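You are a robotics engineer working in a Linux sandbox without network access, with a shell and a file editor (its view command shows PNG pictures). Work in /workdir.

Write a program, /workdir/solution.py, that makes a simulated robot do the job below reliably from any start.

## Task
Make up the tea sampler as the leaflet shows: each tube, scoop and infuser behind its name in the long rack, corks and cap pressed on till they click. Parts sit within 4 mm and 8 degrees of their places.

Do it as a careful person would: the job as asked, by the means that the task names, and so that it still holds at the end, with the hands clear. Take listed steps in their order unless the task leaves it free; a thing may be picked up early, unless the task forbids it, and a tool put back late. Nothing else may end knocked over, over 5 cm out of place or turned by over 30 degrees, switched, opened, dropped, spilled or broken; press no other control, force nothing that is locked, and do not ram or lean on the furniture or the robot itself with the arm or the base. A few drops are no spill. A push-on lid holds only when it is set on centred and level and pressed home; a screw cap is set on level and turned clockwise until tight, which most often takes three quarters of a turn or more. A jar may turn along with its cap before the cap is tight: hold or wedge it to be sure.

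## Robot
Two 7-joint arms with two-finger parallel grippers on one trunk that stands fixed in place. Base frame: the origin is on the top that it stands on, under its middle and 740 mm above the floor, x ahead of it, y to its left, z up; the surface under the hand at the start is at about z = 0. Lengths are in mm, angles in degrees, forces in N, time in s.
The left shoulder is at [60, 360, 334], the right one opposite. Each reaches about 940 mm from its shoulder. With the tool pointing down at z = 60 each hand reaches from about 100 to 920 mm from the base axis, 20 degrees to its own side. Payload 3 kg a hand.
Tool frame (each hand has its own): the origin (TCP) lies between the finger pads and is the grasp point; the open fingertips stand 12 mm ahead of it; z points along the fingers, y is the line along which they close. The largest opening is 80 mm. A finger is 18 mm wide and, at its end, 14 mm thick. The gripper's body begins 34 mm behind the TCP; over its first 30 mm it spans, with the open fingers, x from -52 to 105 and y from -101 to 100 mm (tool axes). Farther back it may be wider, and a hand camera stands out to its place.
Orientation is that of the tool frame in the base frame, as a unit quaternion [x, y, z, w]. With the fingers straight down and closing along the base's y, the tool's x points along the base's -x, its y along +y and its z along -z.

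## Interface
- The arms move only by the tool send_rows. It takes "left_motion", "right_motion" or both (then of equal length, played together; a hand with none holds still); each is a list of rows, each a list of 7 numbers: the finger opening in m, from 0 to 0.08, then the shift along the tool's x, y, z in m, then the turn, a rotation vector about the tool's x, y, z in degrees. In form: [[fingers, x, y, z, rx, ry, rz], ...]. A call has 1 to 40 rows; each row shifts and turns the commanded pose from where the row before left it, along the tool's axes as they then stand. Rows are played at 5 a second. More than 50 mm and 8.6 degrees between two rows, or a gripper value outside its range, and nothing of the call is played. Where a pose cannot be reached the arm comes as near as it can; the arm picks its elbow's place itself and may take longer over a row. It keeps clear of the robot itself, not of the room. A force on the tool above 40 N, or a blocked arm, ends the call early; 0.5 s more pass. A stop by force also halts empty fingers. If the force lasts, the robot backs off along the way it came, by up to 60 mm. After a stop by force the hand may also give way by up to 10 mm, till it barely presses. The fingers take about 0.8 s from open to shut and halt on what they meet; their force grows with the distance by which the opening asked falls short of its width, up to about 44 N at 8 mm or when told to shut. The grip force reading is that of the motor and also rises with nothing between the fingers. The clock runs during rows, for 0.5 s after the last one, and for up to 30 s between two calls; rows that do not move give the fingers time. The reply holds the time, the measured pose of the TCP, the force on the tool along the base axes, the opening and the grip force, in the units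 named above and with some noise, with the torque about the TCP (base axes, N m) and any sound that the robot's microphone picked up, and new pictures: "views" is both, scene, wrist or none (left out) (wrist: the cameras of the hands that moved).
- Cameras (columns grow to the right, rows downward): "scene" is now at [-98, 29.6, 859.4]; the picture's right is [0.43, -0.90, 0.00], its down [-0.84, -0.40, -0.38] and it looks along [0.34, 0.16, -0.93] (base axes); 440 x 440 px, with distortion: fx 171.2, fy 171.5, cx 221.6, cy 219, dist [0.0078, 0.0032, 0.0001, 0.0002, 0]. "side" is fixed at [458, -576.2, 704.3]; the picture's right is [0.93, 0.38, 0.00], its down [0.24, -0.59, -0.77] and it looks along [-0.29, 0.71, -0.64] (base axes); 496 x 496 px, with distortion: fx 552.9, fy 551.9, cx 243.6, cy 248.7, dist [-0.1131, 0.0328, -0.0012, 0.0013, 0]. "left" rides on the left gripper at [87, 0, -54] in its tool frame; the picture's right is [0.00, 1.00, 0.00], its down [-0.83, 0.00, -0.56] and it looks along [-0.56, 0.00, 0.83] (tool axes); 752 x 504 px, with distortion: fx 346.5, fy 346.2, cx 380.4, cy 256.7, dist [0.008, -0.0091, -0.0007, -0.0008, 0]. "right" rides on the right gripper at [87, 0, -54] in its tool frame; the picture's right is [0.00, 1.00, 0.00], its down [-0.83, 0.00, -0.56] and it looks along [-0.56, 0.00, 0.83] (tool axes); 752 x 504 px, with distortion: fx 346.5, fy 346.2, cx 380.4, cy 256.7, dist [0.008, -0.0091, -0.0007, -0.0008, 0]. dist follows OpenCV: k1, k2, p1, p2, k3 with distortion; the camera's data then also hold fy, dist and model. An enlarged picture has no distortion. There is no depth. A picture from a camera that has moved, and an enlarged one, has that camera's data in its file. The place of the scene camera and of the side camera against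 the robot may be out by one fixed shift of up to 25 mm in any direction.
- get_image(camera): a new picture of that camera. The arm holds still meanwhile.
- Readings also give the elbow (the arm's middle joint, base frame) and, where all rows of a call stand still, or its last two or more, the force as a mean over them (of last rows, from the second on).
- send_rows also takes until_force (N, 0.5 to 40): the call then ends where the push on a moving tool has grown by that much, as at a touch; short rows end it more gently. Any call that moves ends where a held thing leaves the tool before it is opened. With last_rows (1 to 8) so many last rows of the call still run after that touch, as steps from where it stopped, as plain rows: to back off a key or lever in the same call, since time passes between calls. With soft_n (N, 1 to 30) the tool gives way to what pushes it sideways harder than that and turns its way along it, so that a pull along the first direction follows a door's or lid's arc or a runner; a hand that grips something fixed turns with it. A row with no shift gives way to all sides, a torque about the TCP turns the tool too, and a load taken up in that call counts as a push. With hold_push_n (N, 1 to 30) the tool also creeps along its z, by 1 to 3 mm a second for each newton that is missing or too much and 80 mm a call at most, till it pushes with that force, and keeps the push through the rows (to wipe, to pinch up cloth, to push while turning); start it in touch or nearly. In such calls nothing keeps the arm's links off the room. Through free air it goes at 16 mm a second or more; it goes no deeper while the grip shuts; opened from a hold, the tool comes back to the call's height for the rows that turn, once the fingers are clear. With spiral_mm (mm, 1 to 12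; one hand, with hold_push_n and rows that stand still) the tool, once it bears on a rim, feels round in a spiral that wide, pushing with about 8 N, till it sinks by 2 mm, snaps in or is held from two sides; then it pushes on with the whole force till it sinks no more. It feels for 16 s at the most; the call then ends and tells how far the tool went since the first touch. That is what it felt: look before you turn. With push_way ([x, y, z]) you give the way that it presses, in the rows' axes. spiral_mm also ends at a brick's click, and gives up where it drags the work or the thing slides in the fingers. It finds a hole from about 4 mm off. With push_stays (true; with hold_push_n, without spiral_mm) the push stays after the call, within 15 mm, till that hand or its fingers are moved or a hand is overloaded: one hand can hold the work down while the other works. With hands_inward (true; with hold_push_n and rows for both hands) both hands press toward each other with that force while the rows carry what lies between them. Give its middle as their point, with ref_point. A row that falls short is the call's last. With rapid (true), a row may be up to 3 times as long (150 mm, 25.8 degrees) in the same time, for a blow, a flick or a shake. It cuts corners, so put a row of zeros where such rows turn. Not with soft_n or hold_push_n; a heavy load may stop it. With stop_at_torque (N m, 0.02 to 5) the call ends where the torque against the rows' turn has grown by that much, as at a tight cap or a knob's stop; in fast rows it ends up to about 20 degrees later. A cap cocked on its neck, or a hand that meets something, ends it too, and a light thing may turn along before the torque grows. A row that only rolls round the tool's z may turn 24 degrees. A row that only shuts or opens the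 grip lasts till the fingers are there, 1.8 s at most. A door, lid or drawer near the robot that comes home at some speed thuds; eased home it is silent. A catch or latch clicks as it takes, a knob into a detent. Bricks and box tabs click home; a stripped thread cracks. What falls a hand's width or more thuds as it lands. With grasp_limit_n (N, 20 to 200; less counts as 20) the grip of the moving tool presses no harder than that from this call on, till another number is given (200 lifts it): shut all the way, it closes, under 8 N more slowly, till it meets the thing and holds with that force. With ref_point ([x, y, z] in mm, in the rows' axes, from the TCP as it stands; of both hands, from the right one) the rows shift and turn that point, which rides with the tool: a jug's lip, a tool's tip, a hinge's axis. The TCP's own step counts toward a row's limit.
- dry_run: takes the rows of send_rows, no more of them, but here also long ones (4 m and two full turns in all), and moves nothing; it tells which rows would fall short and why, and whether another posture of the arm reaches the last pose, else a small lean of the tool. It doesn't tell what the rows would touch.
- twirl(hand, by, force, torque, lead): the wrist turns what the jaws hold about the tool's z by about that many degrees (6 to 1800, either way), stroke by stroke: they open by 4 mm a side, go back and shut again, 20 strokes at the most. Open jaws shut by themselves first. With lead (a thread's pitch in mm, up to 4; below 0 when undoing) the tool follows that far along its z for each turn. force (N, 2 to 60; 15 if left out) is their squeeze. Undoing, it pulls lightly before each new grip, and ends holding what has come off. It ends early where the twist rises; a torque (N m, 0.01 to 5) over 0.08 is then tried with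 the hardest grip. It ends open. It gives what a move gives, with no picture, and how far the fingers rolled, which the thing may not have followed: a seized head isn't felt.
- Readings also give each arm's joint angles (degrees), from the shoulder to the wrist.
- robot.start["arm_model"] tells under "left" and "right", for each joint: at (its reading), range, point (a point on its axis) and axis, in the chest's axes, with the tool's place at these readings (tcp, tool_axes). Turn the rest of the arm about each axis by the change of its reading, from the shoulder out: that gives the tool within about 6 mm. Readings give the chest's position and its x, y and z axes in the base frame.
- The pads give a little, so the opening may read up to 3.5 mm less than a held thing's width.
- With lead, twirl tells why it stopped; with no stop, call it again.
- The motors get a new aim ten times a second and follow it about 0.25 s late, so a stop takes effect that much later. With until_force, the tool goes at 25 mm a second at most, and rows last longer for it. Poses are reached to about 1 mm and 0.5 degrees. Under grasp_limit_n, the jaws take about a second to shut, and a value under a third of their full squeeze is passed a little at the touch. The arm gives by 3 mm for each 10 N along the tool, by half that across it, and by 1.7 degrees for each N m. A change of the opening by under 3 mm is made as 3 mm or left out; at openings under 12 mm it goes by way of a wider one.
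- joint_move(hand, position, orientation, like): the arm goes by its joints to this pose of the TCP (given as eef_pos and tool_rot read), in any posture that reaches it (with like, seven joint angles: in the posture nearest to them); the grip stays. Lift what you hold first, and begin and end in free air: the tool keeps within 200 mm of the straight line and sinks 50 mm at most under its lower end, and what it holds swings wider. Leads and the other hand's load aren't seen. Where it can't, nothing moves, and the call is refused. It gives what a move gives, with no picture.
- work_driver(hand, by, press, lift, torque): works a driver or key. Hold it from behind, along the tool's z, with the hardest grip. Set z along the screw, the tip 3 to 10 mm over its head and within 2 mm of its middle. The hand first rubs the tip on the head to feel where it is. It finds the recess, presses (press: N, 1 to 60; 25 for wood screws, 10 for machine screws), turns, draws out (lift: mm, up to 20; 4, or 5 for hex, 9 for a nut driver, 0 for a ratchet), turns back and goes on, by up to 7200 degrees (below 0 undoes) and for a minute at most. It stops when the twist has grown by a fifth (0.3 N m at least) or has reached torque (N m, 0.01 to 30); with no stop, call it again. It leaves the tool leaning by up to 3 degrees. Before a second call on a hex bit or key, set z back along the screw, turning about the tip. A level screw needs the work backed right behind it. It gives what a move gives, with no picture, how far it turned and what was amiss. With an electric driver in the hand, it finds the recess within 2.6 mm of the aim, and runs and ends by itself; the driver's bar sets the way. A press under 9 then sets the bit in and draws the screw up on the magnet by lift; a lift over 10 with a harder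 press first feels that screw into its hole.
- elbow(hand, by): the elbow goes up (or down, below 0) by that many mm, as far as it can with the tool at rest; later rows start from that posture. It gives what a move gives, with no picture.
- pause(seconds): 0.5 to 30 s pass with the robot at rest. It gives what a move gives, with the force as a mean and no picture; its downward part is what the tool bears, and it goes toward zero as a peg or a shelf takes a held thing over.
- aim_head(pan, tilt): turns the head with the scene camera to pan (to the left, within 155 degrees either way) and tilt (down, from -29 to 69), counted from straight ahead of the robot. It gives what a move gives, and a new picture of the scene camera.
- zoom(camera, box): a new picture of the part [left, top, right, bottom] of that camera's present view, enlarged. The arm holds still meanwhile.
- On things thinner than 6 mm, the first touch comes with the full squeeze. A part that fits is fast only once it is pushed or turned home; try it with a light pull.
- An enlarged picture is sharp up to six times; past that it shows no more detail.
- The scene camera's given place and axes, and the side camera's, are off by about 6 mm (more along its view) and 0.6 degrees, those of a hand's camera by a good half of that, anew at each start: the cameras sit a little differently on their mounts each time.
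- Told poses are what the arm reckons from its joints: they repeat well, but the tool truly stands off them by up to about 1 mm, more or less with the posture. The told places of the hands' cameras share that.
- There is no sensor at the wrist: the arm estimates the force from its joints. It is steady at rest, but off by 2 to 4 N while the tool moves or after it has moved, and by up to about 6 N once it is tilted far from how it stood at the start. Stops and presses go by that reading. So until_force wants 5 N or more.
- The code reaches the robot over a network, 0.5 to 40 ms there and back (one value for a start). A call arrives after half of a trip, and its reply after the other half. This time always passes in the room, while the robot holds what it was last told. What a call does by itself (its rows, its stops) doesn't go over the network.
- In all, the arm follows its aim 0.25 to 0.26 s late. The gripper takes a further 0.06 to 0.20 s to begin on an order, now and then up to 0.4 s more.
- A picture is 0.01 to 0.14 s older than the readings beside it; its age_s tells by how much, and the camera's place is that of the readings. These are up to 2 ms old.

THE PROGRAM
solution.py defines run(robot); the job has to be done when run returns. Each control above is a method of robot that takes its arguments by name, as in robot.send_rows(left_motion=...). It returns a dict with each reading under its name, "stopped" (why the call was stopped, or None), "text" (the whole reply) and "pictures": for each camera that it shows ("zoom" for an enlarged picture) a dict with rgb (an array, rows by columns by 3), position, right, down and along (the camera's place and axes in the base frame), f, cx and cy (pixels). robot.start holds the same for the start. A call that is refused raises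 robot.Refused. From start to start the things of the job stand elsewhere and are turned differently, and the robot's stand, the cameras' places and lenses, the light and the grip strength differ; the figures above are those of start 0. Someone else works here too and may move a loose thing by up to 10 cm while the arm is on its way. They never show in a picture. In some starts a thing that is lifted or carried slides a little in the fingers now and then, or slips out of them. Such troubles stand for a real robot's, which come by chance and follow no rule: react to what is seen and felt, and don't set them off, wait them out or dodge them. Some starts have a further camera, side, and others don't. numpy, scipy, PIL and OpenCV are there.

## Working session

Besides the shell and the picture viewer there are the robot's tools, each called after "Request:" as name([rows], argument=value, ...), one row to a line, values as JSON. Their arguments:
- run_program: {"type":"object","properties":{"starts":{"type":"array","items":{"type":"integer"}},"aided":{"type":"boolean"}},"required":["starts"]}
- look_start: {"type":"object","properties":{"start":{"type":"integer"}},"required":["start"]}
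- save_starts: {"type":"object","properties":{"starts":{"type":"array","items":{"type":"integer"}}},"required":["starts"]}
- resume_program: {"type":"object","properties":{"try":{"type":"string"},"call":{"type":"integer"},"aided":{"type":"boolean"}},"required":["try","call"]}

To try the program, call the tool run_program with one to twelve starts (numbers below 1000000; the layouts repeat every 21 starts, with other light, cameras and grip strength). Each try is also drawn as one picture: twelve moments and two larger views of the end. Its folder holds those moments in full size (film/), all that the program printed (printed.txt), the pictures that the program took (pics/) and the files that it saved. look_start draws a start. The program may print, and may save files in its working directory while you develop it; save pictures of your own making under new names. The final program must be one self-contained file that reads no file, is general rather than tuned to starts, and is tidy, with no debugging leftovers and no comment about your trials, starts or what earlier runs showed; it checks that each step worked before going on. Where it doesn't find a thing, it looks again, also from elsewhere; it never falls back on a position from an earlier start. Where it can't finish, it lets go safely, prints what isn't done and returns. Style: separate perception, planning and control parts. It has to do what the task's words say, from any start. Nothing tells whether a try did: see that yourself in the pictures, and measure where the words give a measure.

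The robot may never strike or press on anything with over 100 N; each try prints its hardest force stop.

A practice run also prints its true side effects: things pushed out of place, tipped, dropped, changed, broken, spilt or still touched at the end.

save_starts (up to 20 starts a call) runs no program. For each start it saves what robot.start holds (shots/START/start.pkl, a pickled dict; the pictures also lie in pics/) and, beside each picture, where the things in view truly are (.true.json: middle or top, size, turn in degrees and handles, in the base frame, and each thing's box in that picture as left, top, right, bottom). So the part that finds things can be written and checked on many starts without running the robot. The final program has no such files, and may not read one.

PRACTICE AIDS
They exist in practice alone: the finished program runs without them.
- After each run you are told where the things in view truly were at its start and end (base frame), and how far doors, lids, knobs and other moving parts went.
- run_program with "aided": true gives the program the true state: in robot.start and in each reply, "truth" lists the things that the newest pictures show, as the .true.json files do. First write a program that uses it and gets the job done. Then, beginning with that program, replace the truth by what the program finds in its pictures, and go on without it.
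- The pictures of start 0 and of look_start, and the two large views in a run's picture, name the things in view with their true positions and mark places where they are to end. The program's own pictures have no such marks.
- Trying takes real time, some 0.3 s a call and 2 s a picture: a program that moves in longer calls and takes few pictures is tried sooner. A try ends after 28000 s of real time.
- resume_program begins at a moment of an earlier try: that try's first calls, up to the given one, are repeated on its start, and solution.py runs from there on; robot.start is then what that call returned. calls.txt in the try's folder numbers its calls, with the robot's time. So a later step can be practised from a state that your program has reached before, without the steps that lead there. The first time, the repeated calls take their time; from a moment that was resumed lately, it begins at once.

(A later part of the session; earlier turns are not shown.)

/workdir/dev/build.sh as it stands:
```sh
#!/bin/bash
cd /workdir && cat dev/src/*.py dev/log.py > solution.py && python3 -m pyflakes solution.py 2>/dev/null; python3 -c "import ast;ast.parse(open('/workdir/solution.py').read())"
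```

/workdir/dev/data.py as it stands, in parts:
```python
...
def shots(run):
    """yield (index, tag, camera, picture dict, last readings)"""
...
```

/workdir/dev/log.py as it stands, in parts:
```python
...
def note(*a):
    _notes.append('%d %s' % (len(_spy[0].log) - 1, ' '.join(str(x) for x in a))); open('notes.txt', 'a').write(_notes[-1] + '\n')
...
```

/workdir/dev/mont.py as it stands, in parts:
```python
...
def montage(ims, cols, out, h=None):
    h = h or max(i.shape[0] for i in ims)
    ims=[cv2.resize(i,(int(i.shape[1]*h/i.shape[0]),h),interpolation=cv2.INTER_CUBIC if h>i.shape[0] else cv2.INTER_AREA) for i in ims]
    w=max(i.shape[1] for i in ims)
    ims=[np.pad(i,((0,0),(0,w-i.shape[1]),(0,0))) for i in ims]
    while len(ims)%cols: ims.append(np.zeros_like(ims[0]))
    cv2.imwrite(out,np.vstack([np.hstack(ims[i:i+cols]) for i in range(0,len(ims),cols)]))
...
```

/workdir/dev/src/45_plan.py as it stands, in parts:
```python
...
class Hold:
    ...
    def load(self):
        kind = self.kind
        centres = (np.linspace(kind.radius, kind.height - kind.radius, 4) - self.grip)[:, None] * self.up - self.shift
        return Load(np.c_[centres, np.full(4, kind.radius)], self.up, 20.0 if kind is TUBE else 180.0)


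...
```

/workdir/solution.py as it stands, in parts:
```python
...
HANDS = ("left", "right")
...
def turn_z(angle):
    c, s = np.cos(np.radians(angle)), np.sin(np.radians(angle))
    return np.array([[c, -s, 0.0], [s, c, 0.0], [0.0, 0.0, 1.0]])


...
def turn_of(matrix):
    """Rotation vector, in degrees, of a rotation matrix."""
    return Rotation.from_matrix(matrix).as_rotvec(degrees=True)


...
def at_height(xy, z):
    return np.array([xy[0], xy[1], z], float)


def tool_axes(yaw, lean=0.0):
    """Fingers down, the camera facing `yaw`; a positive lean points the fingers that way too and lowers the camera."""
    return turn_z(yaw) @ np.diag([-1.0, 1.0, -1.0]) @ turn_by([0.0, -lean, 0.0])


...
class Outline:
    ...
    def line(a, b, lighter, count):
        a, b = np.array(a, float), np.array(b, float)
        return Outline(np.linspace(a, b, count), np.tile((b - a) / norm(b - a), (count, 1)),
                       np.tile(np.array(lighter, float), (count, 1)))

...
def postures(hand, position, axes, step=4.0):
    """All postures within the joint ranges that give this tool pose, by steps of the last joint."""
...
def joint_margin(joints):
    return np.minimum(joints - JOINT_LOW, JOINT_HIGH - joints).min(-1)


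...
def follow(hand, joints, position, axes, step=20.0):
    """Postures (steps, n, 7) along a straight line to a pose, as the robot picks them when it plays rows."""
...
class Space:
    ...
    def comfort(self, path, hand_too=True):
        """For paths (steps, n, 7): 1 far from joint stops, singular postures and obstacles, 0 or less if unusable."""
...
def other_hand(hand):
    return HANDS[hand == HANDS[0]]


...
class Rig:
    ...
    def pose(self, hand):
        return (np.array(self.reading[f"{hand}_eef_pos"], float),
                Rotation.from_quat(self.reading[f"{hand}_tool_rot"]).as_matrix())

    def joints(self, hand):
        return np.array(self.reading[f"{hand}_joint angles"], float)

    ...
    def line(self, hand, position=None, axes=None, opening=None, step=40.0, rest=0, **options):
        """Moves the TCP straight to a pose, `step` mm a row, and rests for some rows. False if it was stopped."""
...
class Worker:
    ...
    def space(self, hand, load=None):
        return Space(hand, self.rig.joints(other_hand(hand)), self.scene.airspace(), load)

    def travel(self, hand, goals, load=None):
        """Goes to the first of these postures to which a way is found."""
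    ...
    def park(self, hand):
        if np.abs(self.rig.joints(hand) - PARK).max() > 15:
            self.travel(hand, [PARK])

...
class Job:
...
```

Request:
run_program(starts=[1,2,7,10])

```text
start 1: the program ran to its end; ended at 807 s after 509 calls; force stops 0; side effects: none; picture: runs/015_start1/film.png
truly, at the start (base frame, mm): sampler rack middle [266.0, 0.0, 21.0], turned -90.0 degrees; mint tube middle [314.0, -340.0, 56.0], turned -103.0 degrees; rose tube middle [309.0, 265.0, 56.0], turned -89.0 degrees; chamomile tube middle [392.0, -382.0, 56.0], turned -79.0 degrees; lavender tube middle [330.0, 379.0, 56.0], turned -115.0 degrees; marigold tube middle [326.0, -397.0, 56.0], turned -55.0 degrees; cornflower tube middle [397.0, 367.0, 56.0], turned -91.0 degrees; rosehip tube middle [320.0, 322.0, 56.0], turned -104.0 degrees; cinnamon tube middle [302.0, -283.0, 56.0], turned -94.0 degrees; tea scoop middle [387.0, 310.0, 60.0], turned -101.0 degrees; stick infuser middle [380.0, -326.0, 56.0], turned -78.0 degrees; cork stopper middle [227.0, 302.0, 14.0], turned -173.0 degrees; cork stopper middle [467.0, 384.0, 14.0], turned 87.0 degrees; cork stopper middle [394.0, 151.0, 14.0], turned -130.0 degrees; cork stopper middle [80.0, 136.0, 14.0], turned 129.0 degrees; cork stopper middle [146.0, 147.0, 14.0], turned 110.0 degrees
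truly, at the end (base frame, mm): sampler rack middle [267.0, 0.0, 21.0], turned -91.0 degrees; mint tube middle [268.0, 126.0, 62.0], turned 18.0 degrees; rose tube middle [268.0, 90.0, 62.0], turned -105.0 degrees; chamomile tube middle [268.0, 55.0, 62.0], turned 4.0 degrees; lavender tube middle [267.0, 18.0, 62.0], turned -147.0 degrees; marigold tube middle [267.0, -17.0, 62.0], turned 170.0 degrees; cornflower tube middle [265.0, -54.0, 62.0], turned -144.0 degrees; rosehip tube middle [265.0, -89.0, 62.0], turned -150.0 degrees; cinnamon tube middle [265.0, -125.0, 62.0], turned -86.0 degrees; tea scoop middle [268.0, 163.0, 66.0], turned -90.0 degrees; stick infuser middle [265.0, -162.0, 62.0], turned -83.0 degrees; cork stopper middle [268.0, 90.0, 114.0], turned 155.0 degrees; cork stopper middle [268.0, 126.0, 114.0], turned 124.0 degrees; cork stopper middle [268.0, 55.0, 114.0], turned -130.0 degrees; cork stopper middle [267.0, -17.0, 114.0], turned 104.0 degrees; cork stopper middle [267.0, 18.0, 114.0], turned 94.0 degrees
done
real 1371 cpu 56

start 2: the program ran to its end; ended at 283 s after 126 calls; force stops 0; side effects: none; picture: runs/015_start2/film.png
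truly, at the start (base frame, mm): sampler rack middle [308.0, 224.0, 21.0], turned -87.0 degrees; mint tube middle [273.0, -127.0, 56.0], turned -123.0 degrees; rose tube middle [334.0, 486.0, 56.0], turned -82.0 degrees; chamomile tube middle [332.0, -193.0, 56.0], turned -99.0 degrees; lavender tube middle [343.0, 602.0, 56.0], turned -108.0 degrees; marigold tube middle [265.0, -184.0, 56.0], turned -75.0 degrees; cornflower tube middle [411.0, 597.0, 56.0], turned -84.0 degrees; rosehip tube middle [338.0, 544.0, 56.0], turned -97.0 degrees; cinnamon tube middle [280.0, -69.0, 56.0], turned -114.0 degrees; tea scoop middle [406.0, 539.0, 60.0], turned -94.0 degrees; stick infuser middle [340.0, -136.0, 56.0], turned -98.0 degrees; cork stopper middle [153.0, 448.0, 14.0], turned -68.0 degrees; cork stopper middle [173.0, 193.0, 14.0], turned 37.0 degrees; cork stopper middle [399.0, 270.0, 14.0], turned 31.0 degrees; cork stopper middle [418.0, 187.0, 14.0], turned 15.0 degrees; cork stopper middle [177.0, 88.0, 14.0], turned -143.0 degrees
truly, at the end (base frame, mm): sampler rack middle [308.0, 224.0, 21.0], turned -87.0 degrees; mint tube middle [303.0, 349.0, 62.0], turned -45.0 degrees; rose tube middle [334.0, 486.0, 56.0], turned -82.0 degrees; chamomile tube middle [332.0, -193.0, 56.0], turned -99.0 degrees; lavender tube middle [343.0, 602.0, 56.0], turned -108.0 degrees; marigold tube middle [265.0, -184.0, 56.0], turned -75.0 degrees; cornflower tube middle [411.0, 597.0, 56.0], turned -84.0 degrees; rosehip tube middle [338.0, 544.0, 56.0], turned -97.0 degrees; cinnamon tube middle [280.0, -69.0, 56.0], turned -114.0 degrees; tea scoop middle [406.0, 539.0, 60.0], turned -94.0 degrees; stick infuser middle [340.0, -136.0, 56.0], turned -98.0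 degrees; cork stopper middle [153.0, 448.0, 14.0], turned -68.0 degrees; cork stopper middle [173.0, 193.0, 14.0], turned 37.0 degrees; cork stopper middle [399.0, 270.0, 14.0], turned 31.0 degrees; cork stopper middle [418.0, 187.0, 14.0], turned 15.0 degrees; cork stopper middle [177.0, 88.0, 14.0], turned -143.0 degrees
SETBACK rose 141 the rose is not where it was
SETBACK rose 200 the rose is not where it was
SETBACK rose 257 the rose is not where it was
real 411 cpu 73

start 7: the program ran to its end; ended at 941 s after 577 calls; force stops 0; side effects: none; picture: runs/015_start7/film.png
truly, at the start (base frame, mm): sampler rack middle [228.0, -20.0, 21.0], turned -83.0 degrees; mint tube middle [263.0, -346.0, 56.0], turned -124.0 degrees; rose tube middle [246.0, 235.0, 56.0], turned -90.0 degrees; chamomile tube middle [322.0, -413.0, 56.0], turned -100.0 degrees; lavender tube middle [271.0, 349.0, 56.0], turned -116.0 degrees; marigold tube middle [254.0, -403.0, 56.0], turned -76.0 degrees; cornflower tube middle [337.0, 334.0, 56.0], turned -92.0 degrees; rosehip tube middle [258.0, 292.0, 56.0], turned -105.0 degrees; cinnamon tube middle [272.0, -288.0, 56.0], turned -115.0 degrees; tea scoop middle [325.0, 278.0, 60.0], turned -102.0 degrees; stick infuser middle [330.0, -356.0, 56.0], turned -99.0 degrees; cork stopper middle [331.0, -35.0, 14.0], turned 81.0 degrees; cork stopper middle [455.0, -86.0, 14.0], turned 157.0 degrees; cork stopper middle [352.0, 147.0, 14.0], turned 90.0 degrees; cork stopper middle [419.0, -261.0, 14.0], turned 91.0 degrees; cork stopper middle [85.0, -125.0, 14.0], turned -17.0 degrees
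truly, at the end (base frame, mm): sampler rack middle [228.0, -20.0, 21.0], turned -83.0 degrees; mint tube middle [211.0, 106.0, 62.0], turned 109.0 degrees; rose tube middle [216.0, 69.0, 62.0], turned -98.0 degrees; chamomile tube middle [221.0, 34.0, 62.0], turned 118.0 degrees; lavender tube middle [226.0, -2.0, 62.0], turned -125.0 degrees; marigold tube middle [231.0, -38.0, 62.0], turned -174.0 degrees; cornflower tube middle [235.0, -73.0, 62.0], turned -125.0 degrees; rosehip tube middle [239.0, -108.0, 62.0], turned 23.0 degrees; cinnamon tube middle [245.0, -145.0, 62.0], turned -114.0 degrees; tea scoop middle [208.0, 141.0, 66.0], turned -82.0 degrees; stick infuser middle [249.0, -182.0, 62.0], turned -107.0 degrees; cork stopper middle [226.0, -2.0, 114.0], turned 58.0 degrees; cork stopper middle [235.0, -73.0, 114.0], turned 118.0 degrees; cork stopper middle [211.0, 106.0, 114.0], turned 97.0 degrees; cork stopper middle [245.0, -145.0, 114.0], turned -22.0 degrees; cork stopper middle [231.0, -38.0, 114.0], turned -11.0 degrees
SETBACK cap 814 the cap is not where it was
SETBACK cap 865 the cap is not where it was
SETBACK cap 914 the cap is not where it was
real 1509 cpu 85

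start 10: the program ran to its end; ended at 968 s after 582 calls; force stops 0; side effects: none; picture: runs/015_start10/film.png
truly, at the start (base frame, mm): sampler rack middle [288.0, -20.0, 21.0], turned -80.0 degrees; mint tube middle [314.0, -372.0, 56.0], turned -117.0 degrees; rose tube middle [252.0, 241.0, 56.0], turned -77.0 degrees; chamomile tube middle [379.0, -433.0, 56.0], turned -93.0 degrees; lavender tube middle [249.0, 357.0, 56.0], turned -103.0 degrees; marigold tube middle [311.0, -430.0, 56.0], turned -69.0 degrees; cornflower tube middle [317.0, 359.0, 56.0], turned -79.0 degrees; rosehip tube middle [251.0, 299.0, 56.0], turned -92.0 degrees; cinnamon tube middle [316.0, -314.0, 56.0], turned -108.0 degrees; tea scoop middle [319.0, 301.0, 60.0], turned -89.0 degrees; stick infuser middle [382.0, -375.0, 56.0], turned -92.0 degrees; cork stopper middle [144.0, 236.0, 14.0], turned 83.0 degrees; cork stopper middle [126.0, 181.0, 14.0], turned 156.0 degrees; cork stopper middle [99.0, -54.0, 14.0], turned -99.0 degrees; cork stopper middle [489.0, -274.0, 14.0], turned 23.0 degrees; cork stopper middle [107.0, -122.0, 14.0], turned -12.0 degrees
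truly, at the end (base frame, mm): sampler rack middle [288.0, -20.0, 21.0], turned -80.0 degrees; mint tube middle [265.0, 103.0, 62.0], turned -17.0 degrees; rose tube middle [271.0, 68.0, 62.0], turned -81.0 degrees; chamomile tube middle [278.0, 34.0, 62.0], turned 37.0 degrees; lavender tube middle [285.0, -3.0, 62.0], turned -87.0 degrees; marigold tube middle [290.0, -37.0, 62.0], turned 133.0 degrees; cornflower tube middle [298.0, -73.0, 62.0], turned -83.0 degrees; rosehip tube middle [304.0, -109.0, 62.0], turned -96.0 degrees; cinnamon tube middle [311.0, -143.0, 62.0], turned -104.0 degrees; tea scoop middle [259.0, 140.0, 66.0], turned -79.0 degrees; stick infuser middle [317.0, -180.0, 62.0], turned -71.0 degrees; cork stopper middle [265.0, 103.0, 114.0], turned 75.0 degrees; cork stopper middle [271.0, 68.0, 114.0], turned 160.0 degrees; cork stopper middle [278.0, 34.0, 114.0], turned -160.0 degrees; cork stopper middle [311.0, -143.0, 114.0], turned -3.0 degrees; cork stopper middle [290.0, -37.0, 114.0], turned -2.0 degrees
SETBACK cork 376 no way found for the right arm
SETBACK cap 842 the part is not in the fingers
SETBACK cap 893 the part is not in the fingers
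SETBACK cap 940 the part is not in the fingers
real 1540 cpu 102
```

```bash
cd /workdir
ls runs/015_start1; grep -v route runs/015_start1/notes.txt | cut -c1-110 | awk 'NR<45 || NR>95'| head -150
```

```text
calls.txt
film
film.png
log.pkl
notes.txt
pics
printed.txt
solution.py
26 calibrated [ 8.000e-01  1.000e+00  7.700e+00  0.000e+00 -1.000e-01 -1.000e-01
  2.663e+02  3.000e-01 -9.050e+01] 0.99
37 calibrated [-1.300e+00 -7.000e-01 -7.000e+00 -3.000e-01 -1.000e-01 -3.000e-01
  2.665e+02  1.400e+00 -9.040e+01] 0.96
37 parts 19
37 CARRY mint [ 314. -339.    6.] to mint left 0 -60.0 -120.0 0.55 1.0 1.0
39 see mint [ 0.3 -1.2  0. ] 0.78
40 see mint [-0.3 -0.2  0.1] 0.89
43 grip 25.7 [-0.3  0.2 -0.3] [ 0.92 -0.72  0.72] 32.7
48 rack [ 1.  -0.5  0. ] 1.0
50 rack [-0.1  0.1  0. ] 0.98
52 feel (0, 0) [ 0.3 -0.   1.1] [ 1.2 -0.4  1.1]
56 see mint [-0.2 -0.6  0. ] 0.76
56 CARRY rose [309. 266.   6.] to rose right 0 90.0 -105.0 1.0 1.0 1.0
61 see rose [-0.5 -0.8  0. ] 0.74
62 see rose [ 0.2 -0.1 -0. ] 0.91
65 grip 26.4 [ 0.5 -0.7 -0.5] [-0.49 -0.15  1.9 ] 32.8
69 rack [-0.7 -1.1  0. ] 0.98
71 rack [-0.1  0.   0. ] 0.97
73 feel (0, 0) [ 0.1 -0.2  2.1] [-0.7  0.2 -0.4]
77 see rose [0.1 0.9 0.1] 0.91
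77 CARRY chamomile [ 392. -382.    6.] to chamomile right 0 45.0 -51.0 0.7 1.0 1.0
79 see chamomile [-0.3 -0.6  0. ] 0.78
80 see chamomile [-0.1 -0.3 -0.2] 0.85
83 grip 26.3 [ 0.2 -0.1  0.2] [-2.83  0.25  2.28] 33.0
88 rack [-0.2  0.1  0. ] 1.0
90 rack [ 0.2 -0.1  0. ] 1.0
92 feel (0, 0) [ 0.2 -0.2  1.7] [0.2 1.1 0.4]
96 see chamomile [ 0.3 -0.5  0.1] 0.85
96 CARRY lavender [331. 380.   6.] to lavender right 0 135.0 -75.0 0.53 1.0 1.0
99 see lavender [-0.  -0.8  0. ] 0.8
100 see lavender [ 0.2 -0.  -0.1] 0.91
103 grip 26.0 [-0.3 -0.3  0. ] [1.16 0.69 0.73] 33.3
107 rack [-0.2 -0.1  0. ] 0.99
109 rack [ 0.1 -0.1  0. ] 1.0
111 feel (0, 0) [-0.   0.3  1.5] [-1.3  1.2 -1.6]
115 see lavender [0.2 0.5 0.1] 0.85
115 CARRY marigold [ 326. -396.    6.] to marigold left 15 -105.0 -60.0 1.0 1.0 1.0
120 see marigold [-0.1 -1.3  0.1] 0.78
121 see marigold [-0.4  0.1  0.1] 0.93
124 grip 26.0 [ 0.4 -0.1  0.5] [2.16 0.67 1.8 ] 33.1
128 rack [0.4 0.1 0. ] 1.0
130 rack [-0.3  0.3  0. ] 0.98
132 feel (0, 0) [-0.1  0.2  1.2] [0.5 1.2 1.2]
250 press 10 [0.1 0.6 0.4] [-1.  -0.8  8.3] None
251 press 14 [-0.   0.4  0.4] [-1.7  0.2 10.5] None
252 press 18 [ 0.4  0.6 -0.1] [-2.3 -1.5 13. ] None
253 press 22 [ 0.2  0.7 -0.2] [-2.2 -1.7 16.1] None
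254 press 26 [ 0.1  0.9 -0.3] [-2.1 -2.1 18.6] None
255 press 30 [ 0.1  1.4 -0.4] [-2.2 -2.3 20.9] None
256 press 34 [-0.   1.1 -1.4] [-1.7 -2.1 21.2] snap
261 see cork [ 0.1 -1.1  0. ] 0.66
261 CARRY cork [395. 152.  -0.] to chamomile right 0 120.0 -60.0 1.0 1.0 1.0
263 see cork [-0.6 -1.1 -0. ] 0.78
264 see cork [-0.1  0.4  0.1] 0.77
267 grip 25.9 [ 0.1 -0.4 -0.1] [ 0.86 -1.39  2.06] 33.2
272 see chamomile [-0.3 -0.1  0.1] 0.89
274 feel (0, 0) [ 0.5 -0.1  0.6] [0.6 1.9 0.7]
275 press 10 [0.5 0.3 0.5] [0.1 0.7 8.6] None
276 press 14 [0.5 0.2 0.5] [ 0.   0.8 11.3] None
277 press 18 [0.6 0.4 0.4] [-0.1  0.7 13.7] None
278 press 22 [0.4 1.3 0.5] [-0.7 -1.1 19.3] None
279 press 26 [0.4 1.2 0.5] [-0.7 -1.  22.3] None
280 press 30 [0.4 1.8 0.4] [-1.5 -1.9 25.4] None
281 press 34 [0.7 2.  0.5] [-1.9 -2.2 28. ] None
282 press 38 [0.7 2.4 0.5] [-2.3 -2.5 30.8] None
288 press 10 [0.8 0.7 0.5] [-1.8 -1.4  9.1] None
289 press 14 [0.8 0.6 0.4] [-1.9 -1.1 11.2] None
290 press 18 [0.8 0.8 0.3] [-1.8 -0.9 13.7] None
291 press 22 [0.7 1.1 0.2] [-1.7 -1.5 15.6] None
292 press 26 [ 0.7  0.9 -0.7] [-0.3 -2.4 16.3] snap
296 see cork [0.9 0.7 0. ] 0.63
296 CARRY cork [146. 147.  -0.] to lavender right 0 120.0 -75.0 1.0 1.0 1.0
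298 see cork [-0.4 -0.3  0. ] 0.86
299 see cork [-0.1  0.2  0.2] 0.8
302 grip 25.8 [ 0.6 -0.1 -0.2] [-0.32  0.97  2.68] 32.8
307 see lavender [-0.   0.1  0.1] 0.91
309 feel (0, 0) [-0.1  0.9  1.1] [-0.5 -0.8  2.5]
310 press 10 [0.  1.  0.8] [-0.6 -1.2 10.2] None
311 press 14 [-0.1  1.3  0.7] [-1.  -2.  12.6] None
312 press 18 [0.  1.4 0.6] [-0.9 -2.6 16.2] None
313 press 22 [1.  1.7 0.1] [ 0.9 -3.2 18.7] None
314 press 26 [ 0.1  1.4 -1. ] [-0.4 -2.2 17.9] None
315 press 30 [ 0.1  1.8 -1. ] [ 0.2 -2.7 20.8] None
316 press 34 [ 0.1  1.8 -2. ] [ 0.4 -4.1 24.2] snap
321 see cork [ 0.2 -1.1 -0. ] 0.66
321 CARRY cork [ 81. 136.  -0.] to marigold right 0 129.0 -75.0 0.99 1.0 1.0
323 see cork [-0.5 -0.2 -0. ] 0.89
324 see cork [ 0.2 -0.1  0.2] 0.89
327 grip 26.0 [-0.   0.1 -0.4] [-1.73  0.85  1.04] 32.8
333 see marigold [-0.3 -0.   0.1] 0.87
335 feel (0, 0) [-0.1  0.3  1.2] [-0.4  0.4  2.2]
336 press 10 [-0.   0.8  0.8] [-1.4  0.2 10.2] None
337 press 14 [0.1 0.7 0.7] [-1.3  0.1 13. ] None
338 press 18 [0.2 1.4 0.4] [-1.9 -2.4 14.9] None
339 press 22 [-0.1  2.1  0.4] [-2.3 -2.5 20.5] None
340 press 26 [-0.1  1.8  0.3] [-2.2 -2.4 22.9] None
341 press 30 [-0.2  2.3  0.3] [-2.8 -2.4 24.8] None
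342 press 34 [-0.2  2.4  0.2] [-2.9 -2.7 27.4] None
343 press 38 [-1.   2.3 -0.3] [-3.5 -3.8 30.4] None
349 press 10 [0.2 1.  0.3] [-1.5 -0.4  8.7] None
350 press 14 [0.4 0.8 0.2] [-1.9 -0.3 11.4] None
351 press 18 [0.5 0.9 0.2] [-1.8 -0.5 13.9] None
352 press 22 [ 0.2  1.7 -0.1] [-1.8 -1.9 20.7] None
353 press 26 [ 0.3  1.3 -0.5] [-1.3 -2.  22.6] snap
357 see cork [0.2 0.7 0. ] 0.43
357 CARRY cork [177. -27.  -0.] to cornflower right 0 30.0 -120.0 0.9 1.0 1.0
359 see cork [-0.3 -0.5  0. ] 0.86
360 see cork [0.2 0.4 0. ] 0.83
363 grip 26.0 [ 0.3  0.1 -0.4] [-1.23 -0.04  2.63] 32.6
368 see cornflower [-0.8 -0.4  0.1] 0.89
370 feel (0, 0) [-0.1  0.4  0.9] [ 0.6  0.9 -0.3]
371 press 10 [0.2 1.4 0.6] [0.6 1.  9.2] None
372 press 14 [0.3 1.2 0.5] [ 0.5  1.4 11.7] None
373 press 18 [0.4 1.2 0.4] [ 0.4  1.3 14.6] None
374 press 22 [0.4 1.7 0.3] [-0.1  0.7 19.5] None
375 press 26 [-0.2  1.9  0.4] [ 0.8  0.1 22.6] None
376 press 30 [ 1.   1.2 -0.1] [ 1.7 -0.5 24.8] None
377 press 34 [ 1.3  1.6 -0.3] [ 1.6 -1.8 28.2] None
378 press 38 [-0.1  1.8 -2.2] [ 0.7 -0.9 27.3] snap
383 see cork [-0.9 -0.4  0.1] 0.54
383 CARRY cork [358. -50.  -0.] to rosehip left 0 150.0 -51.0 0.99 1.0 1.0
390 see cork [-0.3 -0.6  0. ] 0.57
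391 see cork [-1.6  1.3  0.1] 0.69
394 grip 26.0 [ 0.5 -0.  -0.5] [0.39 0.75 1.14] 33.4
399 see rosehip [0.2 0.6 0.1] 0.87
401 feel (0, 0) [ 0.1 -0.4  1.8] [0.7 1.4 2.7]
402 press 10 [ 0.6 -1.2  1.6] [0.5 1.8 9.6] None
403 press 14 [ 1.6 -1.2  1.4] [ 0.7  1.8 11.4] None
404 press 18 [ 1.6 -1.5  1.4] [ 1.   2.5 14.2] None
405 press 22 [ 1.4 -1.7  1.3] [ 1.4  2.8 16.5] None
406 press 26 [ 1.8 -1.7  1.2] [ 0.9  3.2 18.2] None
407 press 30 [ 1.4 -1.3 -1.1] [ 0.   1.8 19.1] None
408 press 34 [ 1.2 -1.4 -2. ] [-0.1  1.5 19.3] snap
413 see cork [-0.6 -0.   0. ] 0.6
413 CARRY cork [ 354. -122.    0.] to cinnamon left 0 135.0 -51.0 0.96 1.0 1.0
416 see cork [-0.2 -0.5  0. ] 0.86
417 see cork [-1.   0.8  0.2] 0.69
420 grip 26.2 [-0.2  0.2 -0. ] [ 0.52  0.92 -0.26] 32.7
425 see cinnamon [0.7 0.3 0.1] 0.87
427 feel (0, 0) [ 0.3 -0.6 10.2] [1.3 1.4 2.3]
430 feel (1.7, 0) [-1.1  0.8  1.9] [0.8 1.9 2.1]
431 press 10 [ 0.4 -1.3  1.4] [ 0.4  2.4 10.4] None
432 press 14 [ 0.4 -1.5  1.3] [ 0.2  2.2 14.8] None
433 press 18 [ 0.3 -1.4  1.3] [ 0.2  2.6 16.9] None
434 press 22 [ 0.2 -1.9  1.1] [-1.   2.8 18.5] None
435 press 26 [ 0.7 -1.8 -0.8] [-0.3  3.1 17.8] None
436 press 30 [ 0.5 -1.7 -0.8] [-0.1  3.  19.8] None
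437 press 34 [ 0.4 -1.8 -1. ] [ 0.   3.1 20.5] None
438 press 38 [ 0.6 -2.1 -1.9] [ 0.4  4.4 23.9] snap
```

View /workdir/runs/015_start1/film.png

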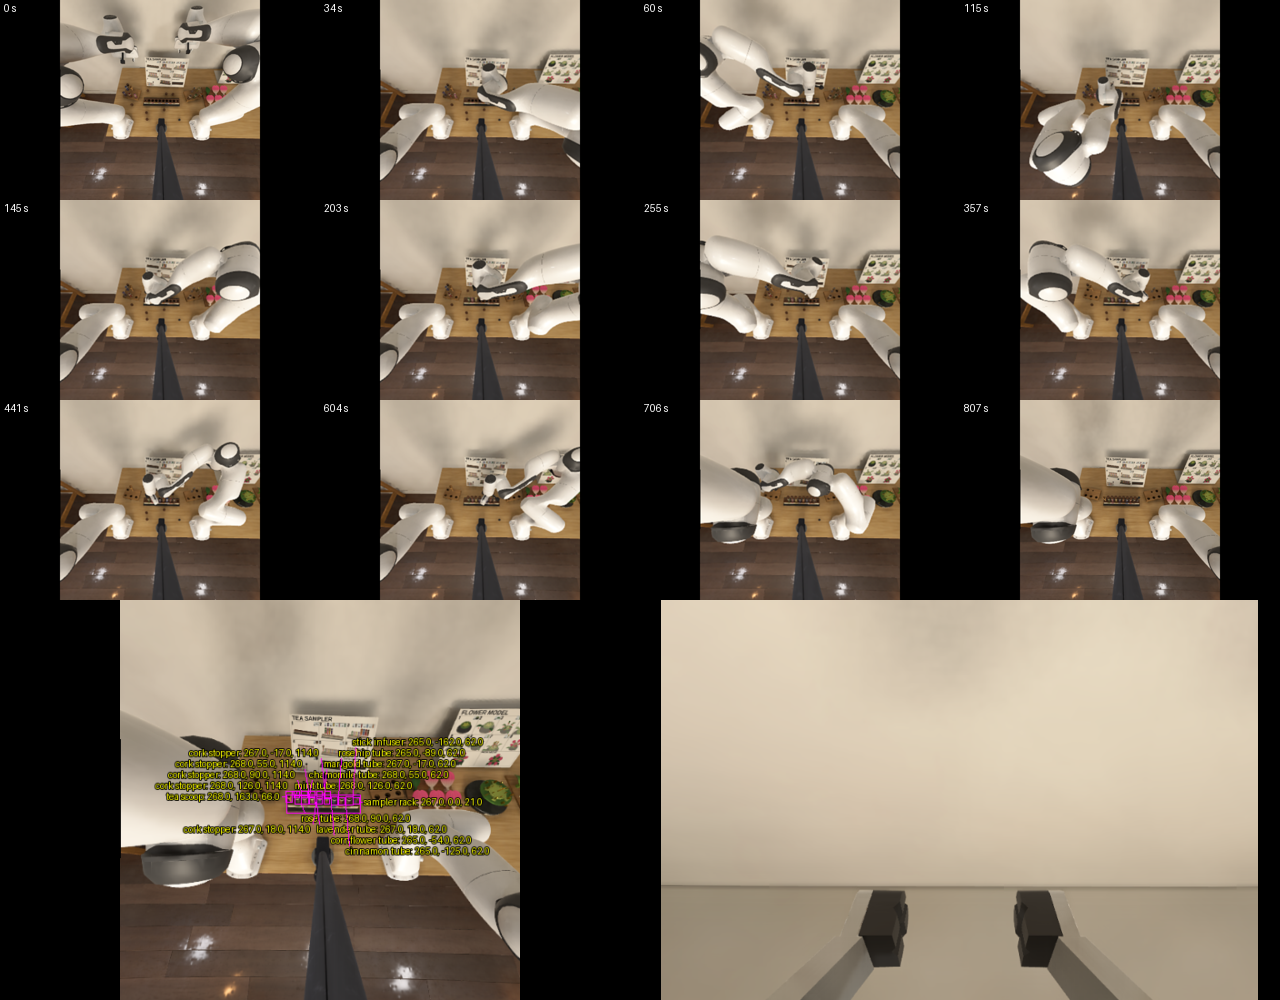

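```bash
cd /workdir && grep -v route runs/015_start1/notes.txt | cut -c1-110 | tail -32; echo; grep -v route runs/015_start2/notes.txt | tail -9;  echo; grep -v route runs/015_start7/notes.txt | tail -28; echo;  grep -v route runs/015_start10/notes.txt | tail -12; grep -B6 -A3 "None$" runs/015_start10/notes.txt | grep -B5 -A3 "route.*None" | head -30
```

```text
434 press 22 [ 0.2 -1.9  1.1] [-1.   2.8 18.5] None
435 press 26 [ 0.7 -1.8 -0.8] [-0.3  3.1 17.8] None
436 press 30 [ 0.5 -1.7 -0.8] [-0.1  3.  19.8] None
437 press 34 [ 0.4 -1.8 -1. ] [ 0.   3.1 20.5] None
438 press 38 [ 0.6 -2.1 -1.9] [ 0.4  4.4 23.9] snap
443 see cork [-0.4  0.5  0. ] 0.77
443 CARRY scoop [387. 311.   6.] to scoop right 0 -120.0 -120.0 1.0 1.0 1.0
448 see scoop [-0.6 -1.1 -0.1] 0.9
449 see scoop [ 0.2  0.1 -0.4] 0.6
452 grip 24.8 [-0.   0.   0.1] [-0.28 -0.66  1.74] 33.0
456 rack [-0.1 -0.1  0. ] 1.0
458 rack [ 0.1 -0.   0. ] 1.0
460 feel (0, 0) [-1.3 -0.   1.8] [-3.   2.   0.7]
464 see scoop [ 0.3 -0.6 -0.1] 0.83
464 CARRY infuser [ 380. -325.    6.] to infuser left 0 120.0 129.0 1.0 1.0 1.0
469 see infuser [-0.4  1.1 -0. ] 0.64
470 see infuser [-1.   1.  -0.1] 0.53
473 grip 17.9 [ 0.1 -0.  -0.2] [1.03 0.03 1.02] 33.1
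477 rack [-0.4  2.1  0. ] 1.0
479 rack [-0.   0.5  0. ] 1.0
481 feel (0, 0) [-0.1 -0.   1.8] [0.  1.  1.6]
485 see infuser [ 0.3 -1.3 -0. ] 0.81
485 CARRY cap [  81. -172.   -0.] to infuser left 15 -135.0 75.0 1.0 1.0 1.0
488 see cap [ 0.2  0.8 -0.1] 0.92
489 see cap [-1.5 -1.3 -0.8] 0.94
492 grip 20.2 [-0.5  0.   0.1] [0.98 0.3  0.97] 32.7
497 see infuser [ 0.2 -1.  -0.1] 1.0
499 feel (0, 0) [-0.1  0.2  0.9] [1.2 0.2 0.9]
500 press 10 [ 0.   0.  -0.3] [1.4 0.1 5.2] None
501 press 14 [ 0.8 -0.7 -0.4] [1.4 0.2 7.3] None
502 press 18 [ 0.1 -0.4 -1.4] [1.8 0.  7.3] snap
507 see cap [ 0.2  2.7 -0.5] 0.71

59 CARRY rose [332. 489.   6.] to rose left 30 165.0 -66.0 0.62 1.0 1.0
64 see rose [0.1 0.2 0. ] 0.31
65 see rose [1.2 2.5 0.1] 0.35
82 CARRY rose [332. 489.   6.] to rose left 30 165.0 -66.0 0.62 1.0 1.0
87 see rose [-1.5  2.3  0. ] 0.46
88 see rose [ 2.1  0.3 -0.1] 0.28
104 CARRY rose [331. 491.   6.] to rose left 30 165.0 -66.0 0.62 1.0 1.0
109 see rose [-0.2 -0.1 -0. ] 0.41
110 see rose [ 2.5  0.3 -0.2] 0.39

458 press 22 [-0.1 -1.7  1.1] [ 0.7  1.7 17.9] None
459 press 26 [ 0.3 -1.7  0. ] [-1.4  3.  21.1] snap
463 see cork [ 1.1 -0.4 -0. ] 0.71
463 CARRY scoop [325. 278.   6.] to scoop right 0 -120.0 -120.0 1.0 1.0 1.0
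469 see scoop [ 0.3 -0.7 -0.1] 0.92
470 see scoop [ 0.9  0.  -0.1] 0.6
473 grip 25.0 [-0.   0.2 -0.9] [ 1.17 -0.73  0.05] 31.6
478 rack [ 0.7 -0.8  0. ] 1.0
480 rack [ 0.  -0.2  0. ] 1.0
482 feel (0, 0) [-0.8  0.4  0.7] [ 1.4 -0.8  0.9]
486 see scoop [ 0.7 -0.2 -0.1] 0.85
486 CARRY infuser [ 330. -356.    6.] to infuser left 0 75.0 51.0 1.0 1.0 1.0
492 see infuser [-0.3  0.5 -0.1] 1.0
493 see infuser [ 0.6  0.1 -0.2] 1.0
496 grip 18.2 [0.1 0.1 0. ] [0.37 0.67 0.83] 32.1
500 rack [-1.6  0.8  0. ] 1.0
502 rack [0.6 0.1 0. ] 1.0
504 feel (0, 0) [-0.1 -0.2  1.6] [ 1.   1.3 -0.2]
508 see infuser [-0.2 -0.5  0. ] 1.0
508 CARRY cap [ 106. -175.   10.] to None left 15 60.0 60.0 0.57 1.0 1.0
512 see cap [-0.4  1.1  0. ] 0.62
513 see cap [ 1.4  2.5 -0.1] 0.38
530 CARRY cap [ 106. -175.   10.] to None left 15 60.0 60.0 0.57 1.0 1.0
535 see cap [-0.3  1.1  0. ] 0.6
536 see cap [ 1.3  3.5 -0.2] 0.44
554 CARRY cap [ 106. -175.   10.] to None left 15 60.0 60.0 0.57 1.0 1.0
559 see cap [-0.4  1.5 -0. ] 0.6
560 see cap [ 2.   2.5 -0.1] 0.35

504 CARRY cap [ 149. -248.   -0.] to infuser left 15 -150.0 60.0 0.67 1.0 1.0
509 see cap [-0.3  0.4 -0.3] 0.98
510 see cap [-0.2 -0.4 -0.4] 0.83
513 grip 0.0 [ 0.2  0.1 74. ] [ 1.09 -0.36  0.93] 21.3
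530 CARRY cap [ 149. -248.   -0.] to infuser left 15 -150.0 60.0 0.67 1.0 1.0
535 see cap [-0.5  0.4 -0.3] 0.96
536 see cap [-0.1 -0.3 -0.5] 0.85
539 grip 0.0 [ 1.2  0.  74.2] [-0.25 -1.26 -0.23] 22.0
556 CARRY cap [ 149. -248.   -0.] to infuser left 15 -150.0 60.0 0.67 1.0 1.0
561 see cap [-0.3  0.2 -0.3] 1.0
562 see cap [ 0.2 -0.5 -0.4] 0.85
565 grip 0.0 [-0.2  0.4 73.9] [ 1.07 -0.03  0.02] 21.9
195 rack [0.2 0.1 0. ] 0.97
197 feel (0, 0) [0.1 0.2 1.8] [ 0.1 -0.1 -1.4]
201 see cinnamon [0.8 0.4 0. ] 0.87
201 CARRY cork [143. 235.   0.] to mint right 15 153.0 75.0 0.68 1.0 1.0
201 route left 2
203 route right None
203 route right None
203 route right None
203 route right 1
204 route left 2
207 route left 1
```

```bash
cd /workdir && cat > dev/calls.py <<'E'
import pickle,sys,numpy as np
log=pickle.load(open(sys.argv[1]+'/log.pkl','rb')); np.set_printoptions(suppress=True,linewidth=200)
base=set(l.split(':')[0] for l in log[0][2]['text'].split('\n'))
for i in range(int(sys.argv[2]),min(int(sys.argv[3])+1,len(log))):
    n,k,r,t=log[i]
    if 'refused' in r: print(i,n,r['refused']); continue
    h=k.get('hand') or ('left' if 'left_motion' in k else 'right'); m=np.array(k.get(h+'_motion',[[0]*7]))
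    extra=[l for l in r['text'].split('\n') if l.split(':')[0] not in base and 'mean force' not in l and 'joints allow' not in l and 'picture' not in l]
    print(i,h[0],n[:4],len(m),'t',r['time_s'],r[h+'_eef_pos'],'F',r[h+'_ft_force'],'w',r[h+'_width'],r[h+'_finger_force'],np.round(r[h+'_joint angles']).astype(int),[e[:200] for e in extra] or '')
E
python3 dev/calls.py runs/015_start10 508 515; python3 - <<'E'
import sys; sys.path.insert(0,'/workdir/dev')
from data import *; from mont import montage
ims=[]
for run,ids in (('runs/015_start2',(64,65)),('runs/015_start7',(512,513)),('runs/015_start10',(509,510))):
    for i,t,c,p,r in shots(run):
        if i in ids: ims.append(cv2.imread(p['file']))
montage(ims,2,'v/a.png')
E
```

```text
508 l join 1 t 836.6 [149.0, -248.6, 171.8] F [0.1, 0.3, 0.3] w 38.1 0.1 [ 41  27  40 117  -5  38 -69] 
509 l send 2 t 837.8 [149.0, -248.5, 171.6] F [0.2, 0.4, 0.4] w 32.1 0.1 [ 41  27  40 117  -5  37 -69] 
510 l send 7 t 839.3 [148.4, -248.1, 95.6] F [1.1, -0.2, 1.0] w 32.1 0.1 [ 45  36  35 116 -10  30 -67] ["left hand out of reach, approached as far as the arm can: row 5 (row 5: the arm would meet the robot's body; short by 7.0 mm and 0.0 degrees)"]
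511 l send 2 t 840.1 [148.5, -248.1, 95.8] F [1.1, -0.3, 1.0] w 32.1 0.0 [ 45  36  35 116 -10  30 -67] ["left hand out of reach, approached as far as the arm can: row 1 (row 1: the arm would meet the robot's body; short by 9.0 mm and 0.0 degrees)"]
512 l send 7 t 840.8 [148.5, -248.1, 95.8] F [1.1, -0.4, 1.0] w 32.1 0.1 [ 45  36  35 116 -10  30 -67] ["left hand out of reach, approached as far as the arm can: row 1 (row 1: the arm would meet the robot's body; short by 5.0 mm and 0.0 degrees)"]
513 l send 2 t 842.2 [148.5, -248.1, 95.7] F [1.1, -0.3, 0.9] w 0.0 21.3 [ 45  36  35 116 -10  30 -67] 
514 l send 15 t 845.1 [148.6, -248.3, 256.7] F [-0.5, 0.7, 0.9] w 0.0 21.4 [ 36  19  46 114   1  47 -71] ['left hand out of reach, approached as far as the arm can: row 12 (row 12: the arm would meet the other arm; short by 15.0 mm and 0.0 degrees)']
515 l join 1 t 847.6 [506.8, 181.3, 329.8] F [-0.1, -0.2, -0.5] w 0.0 21.9 [  9  -4  17 122 -11  74 -48] 
```

View /workdir/v/a.png

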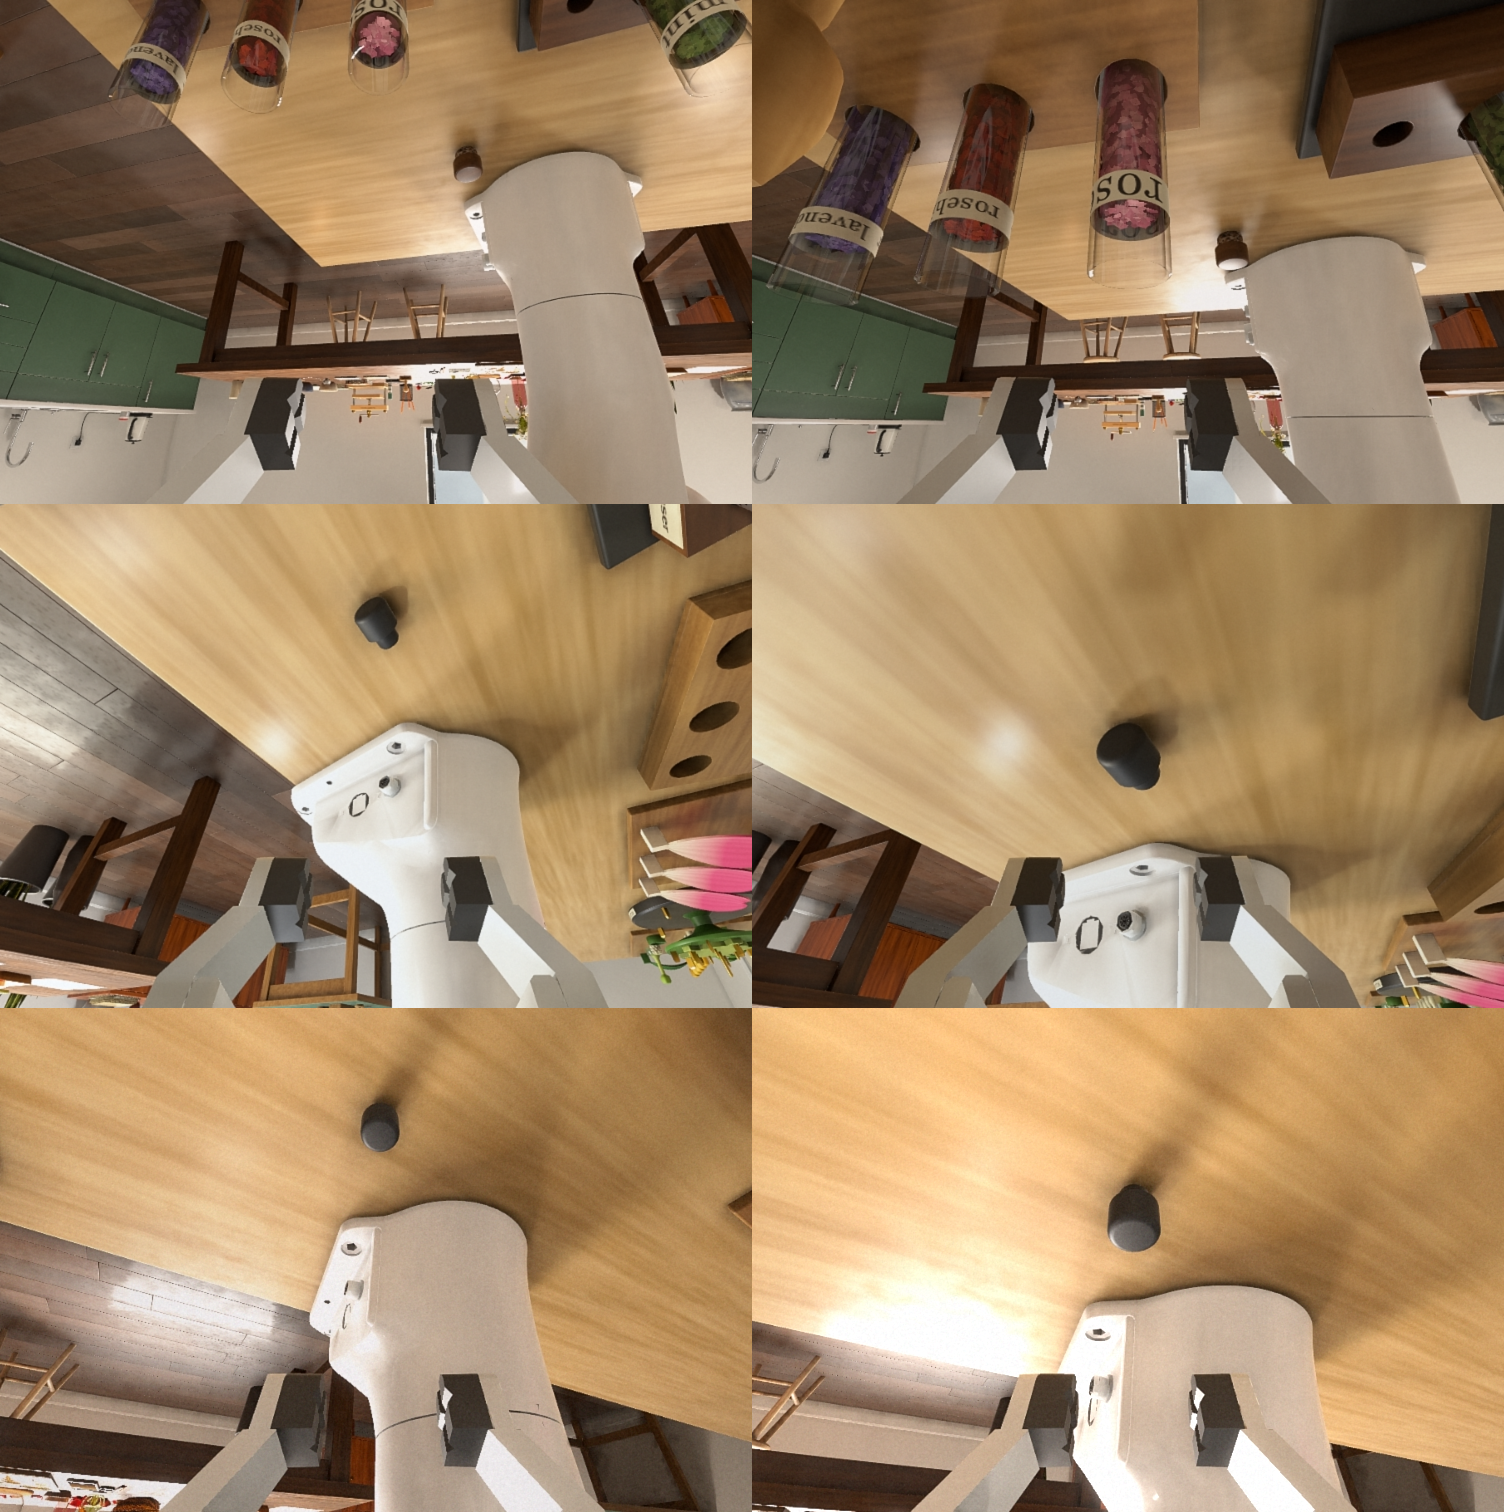

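```bash
cd /workdir && cat > dev/t2.py <<'E'
def run(robot):
    job=Job(robot); g=job.rig; w=job.worker; rng=np.random.default_rng(int(abs(g.pose('left')[0][1])*10)); out=[]
    for h in HANDS:
        p=g.pose(h)[0]; g.line(h,np.array([min(p[0],500),p[1],380]))
    for h in HANDS:
        w.park(other_hand(h)); s=1 if h=='left' else -1
        for O,bear,home in (((60,-360*s),(-10*s,120*s),(330,-200*s)),((20,0),(-110,110),(330,0)),((60,360*s),(-120,120),(380,300*s))):
          for yaw0 in (0,120,-120):
            Q=postures(h,at_height(home,280),tool_axes(yaw0,0)); c=w.space(h).comfort(Q[None])-np.abs(Q[:,2])/200-np.abs(Q[:,4])/200
            if not len(Q): continue
            try: w.travel(h,[Q[c.argmax()]])
            except Setback: continue
            p0,A0=g.aim[h]; q0=g.joints(h); n=0
            for k in range(300):
                if n>=22: break
                b=rng.uniform(*sorted(bear)); u=turn_z(b)[:,0]; z=rng.choice([22,25,25,25,50,75,95,105,140]); A=tool_axes(yaw0+rng.uniform(-70,70),rng.uniform(-55,40)); op=rng.choice([.032,.038])
                a=at_height(O,z)+u*250; path=follow(h,q0,a,A)[:,0]
                if joint_margin(path).min()<3: continue
                fine=[path[-1]]
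                for i in range(1,39): fine.append(follow(h,fine[-1],a-u*5*i,A)[-1,0])
                fine=np.array(fine)
                if joint_margin(fine[:22]).min()<1: continue
                n+=1
                rows=[[op,*((a-p0)@A0/1000).tolist(),*turn_of(A0.T@A).tolist()]]+[[op,*(-u@A*.005).tolist(),0,0,0]]*38
                try: r=robot._r.dry_run(**{h+'_motion':rows})
                except robot.Refused as e: print(e); continue
                out.append((h,g.joints(other_hand(h)),fine,op,r['text']))
    print(len(out)); print(out[0][-1][:900]); print(out[-1][-1][:900])
    import pickle; pickle.dump(out,open('probe.pkl','wb'))
E
cat dev/src/*.py dev/t2.py dev/log.py > solution.py
```

```text
(no output)
```

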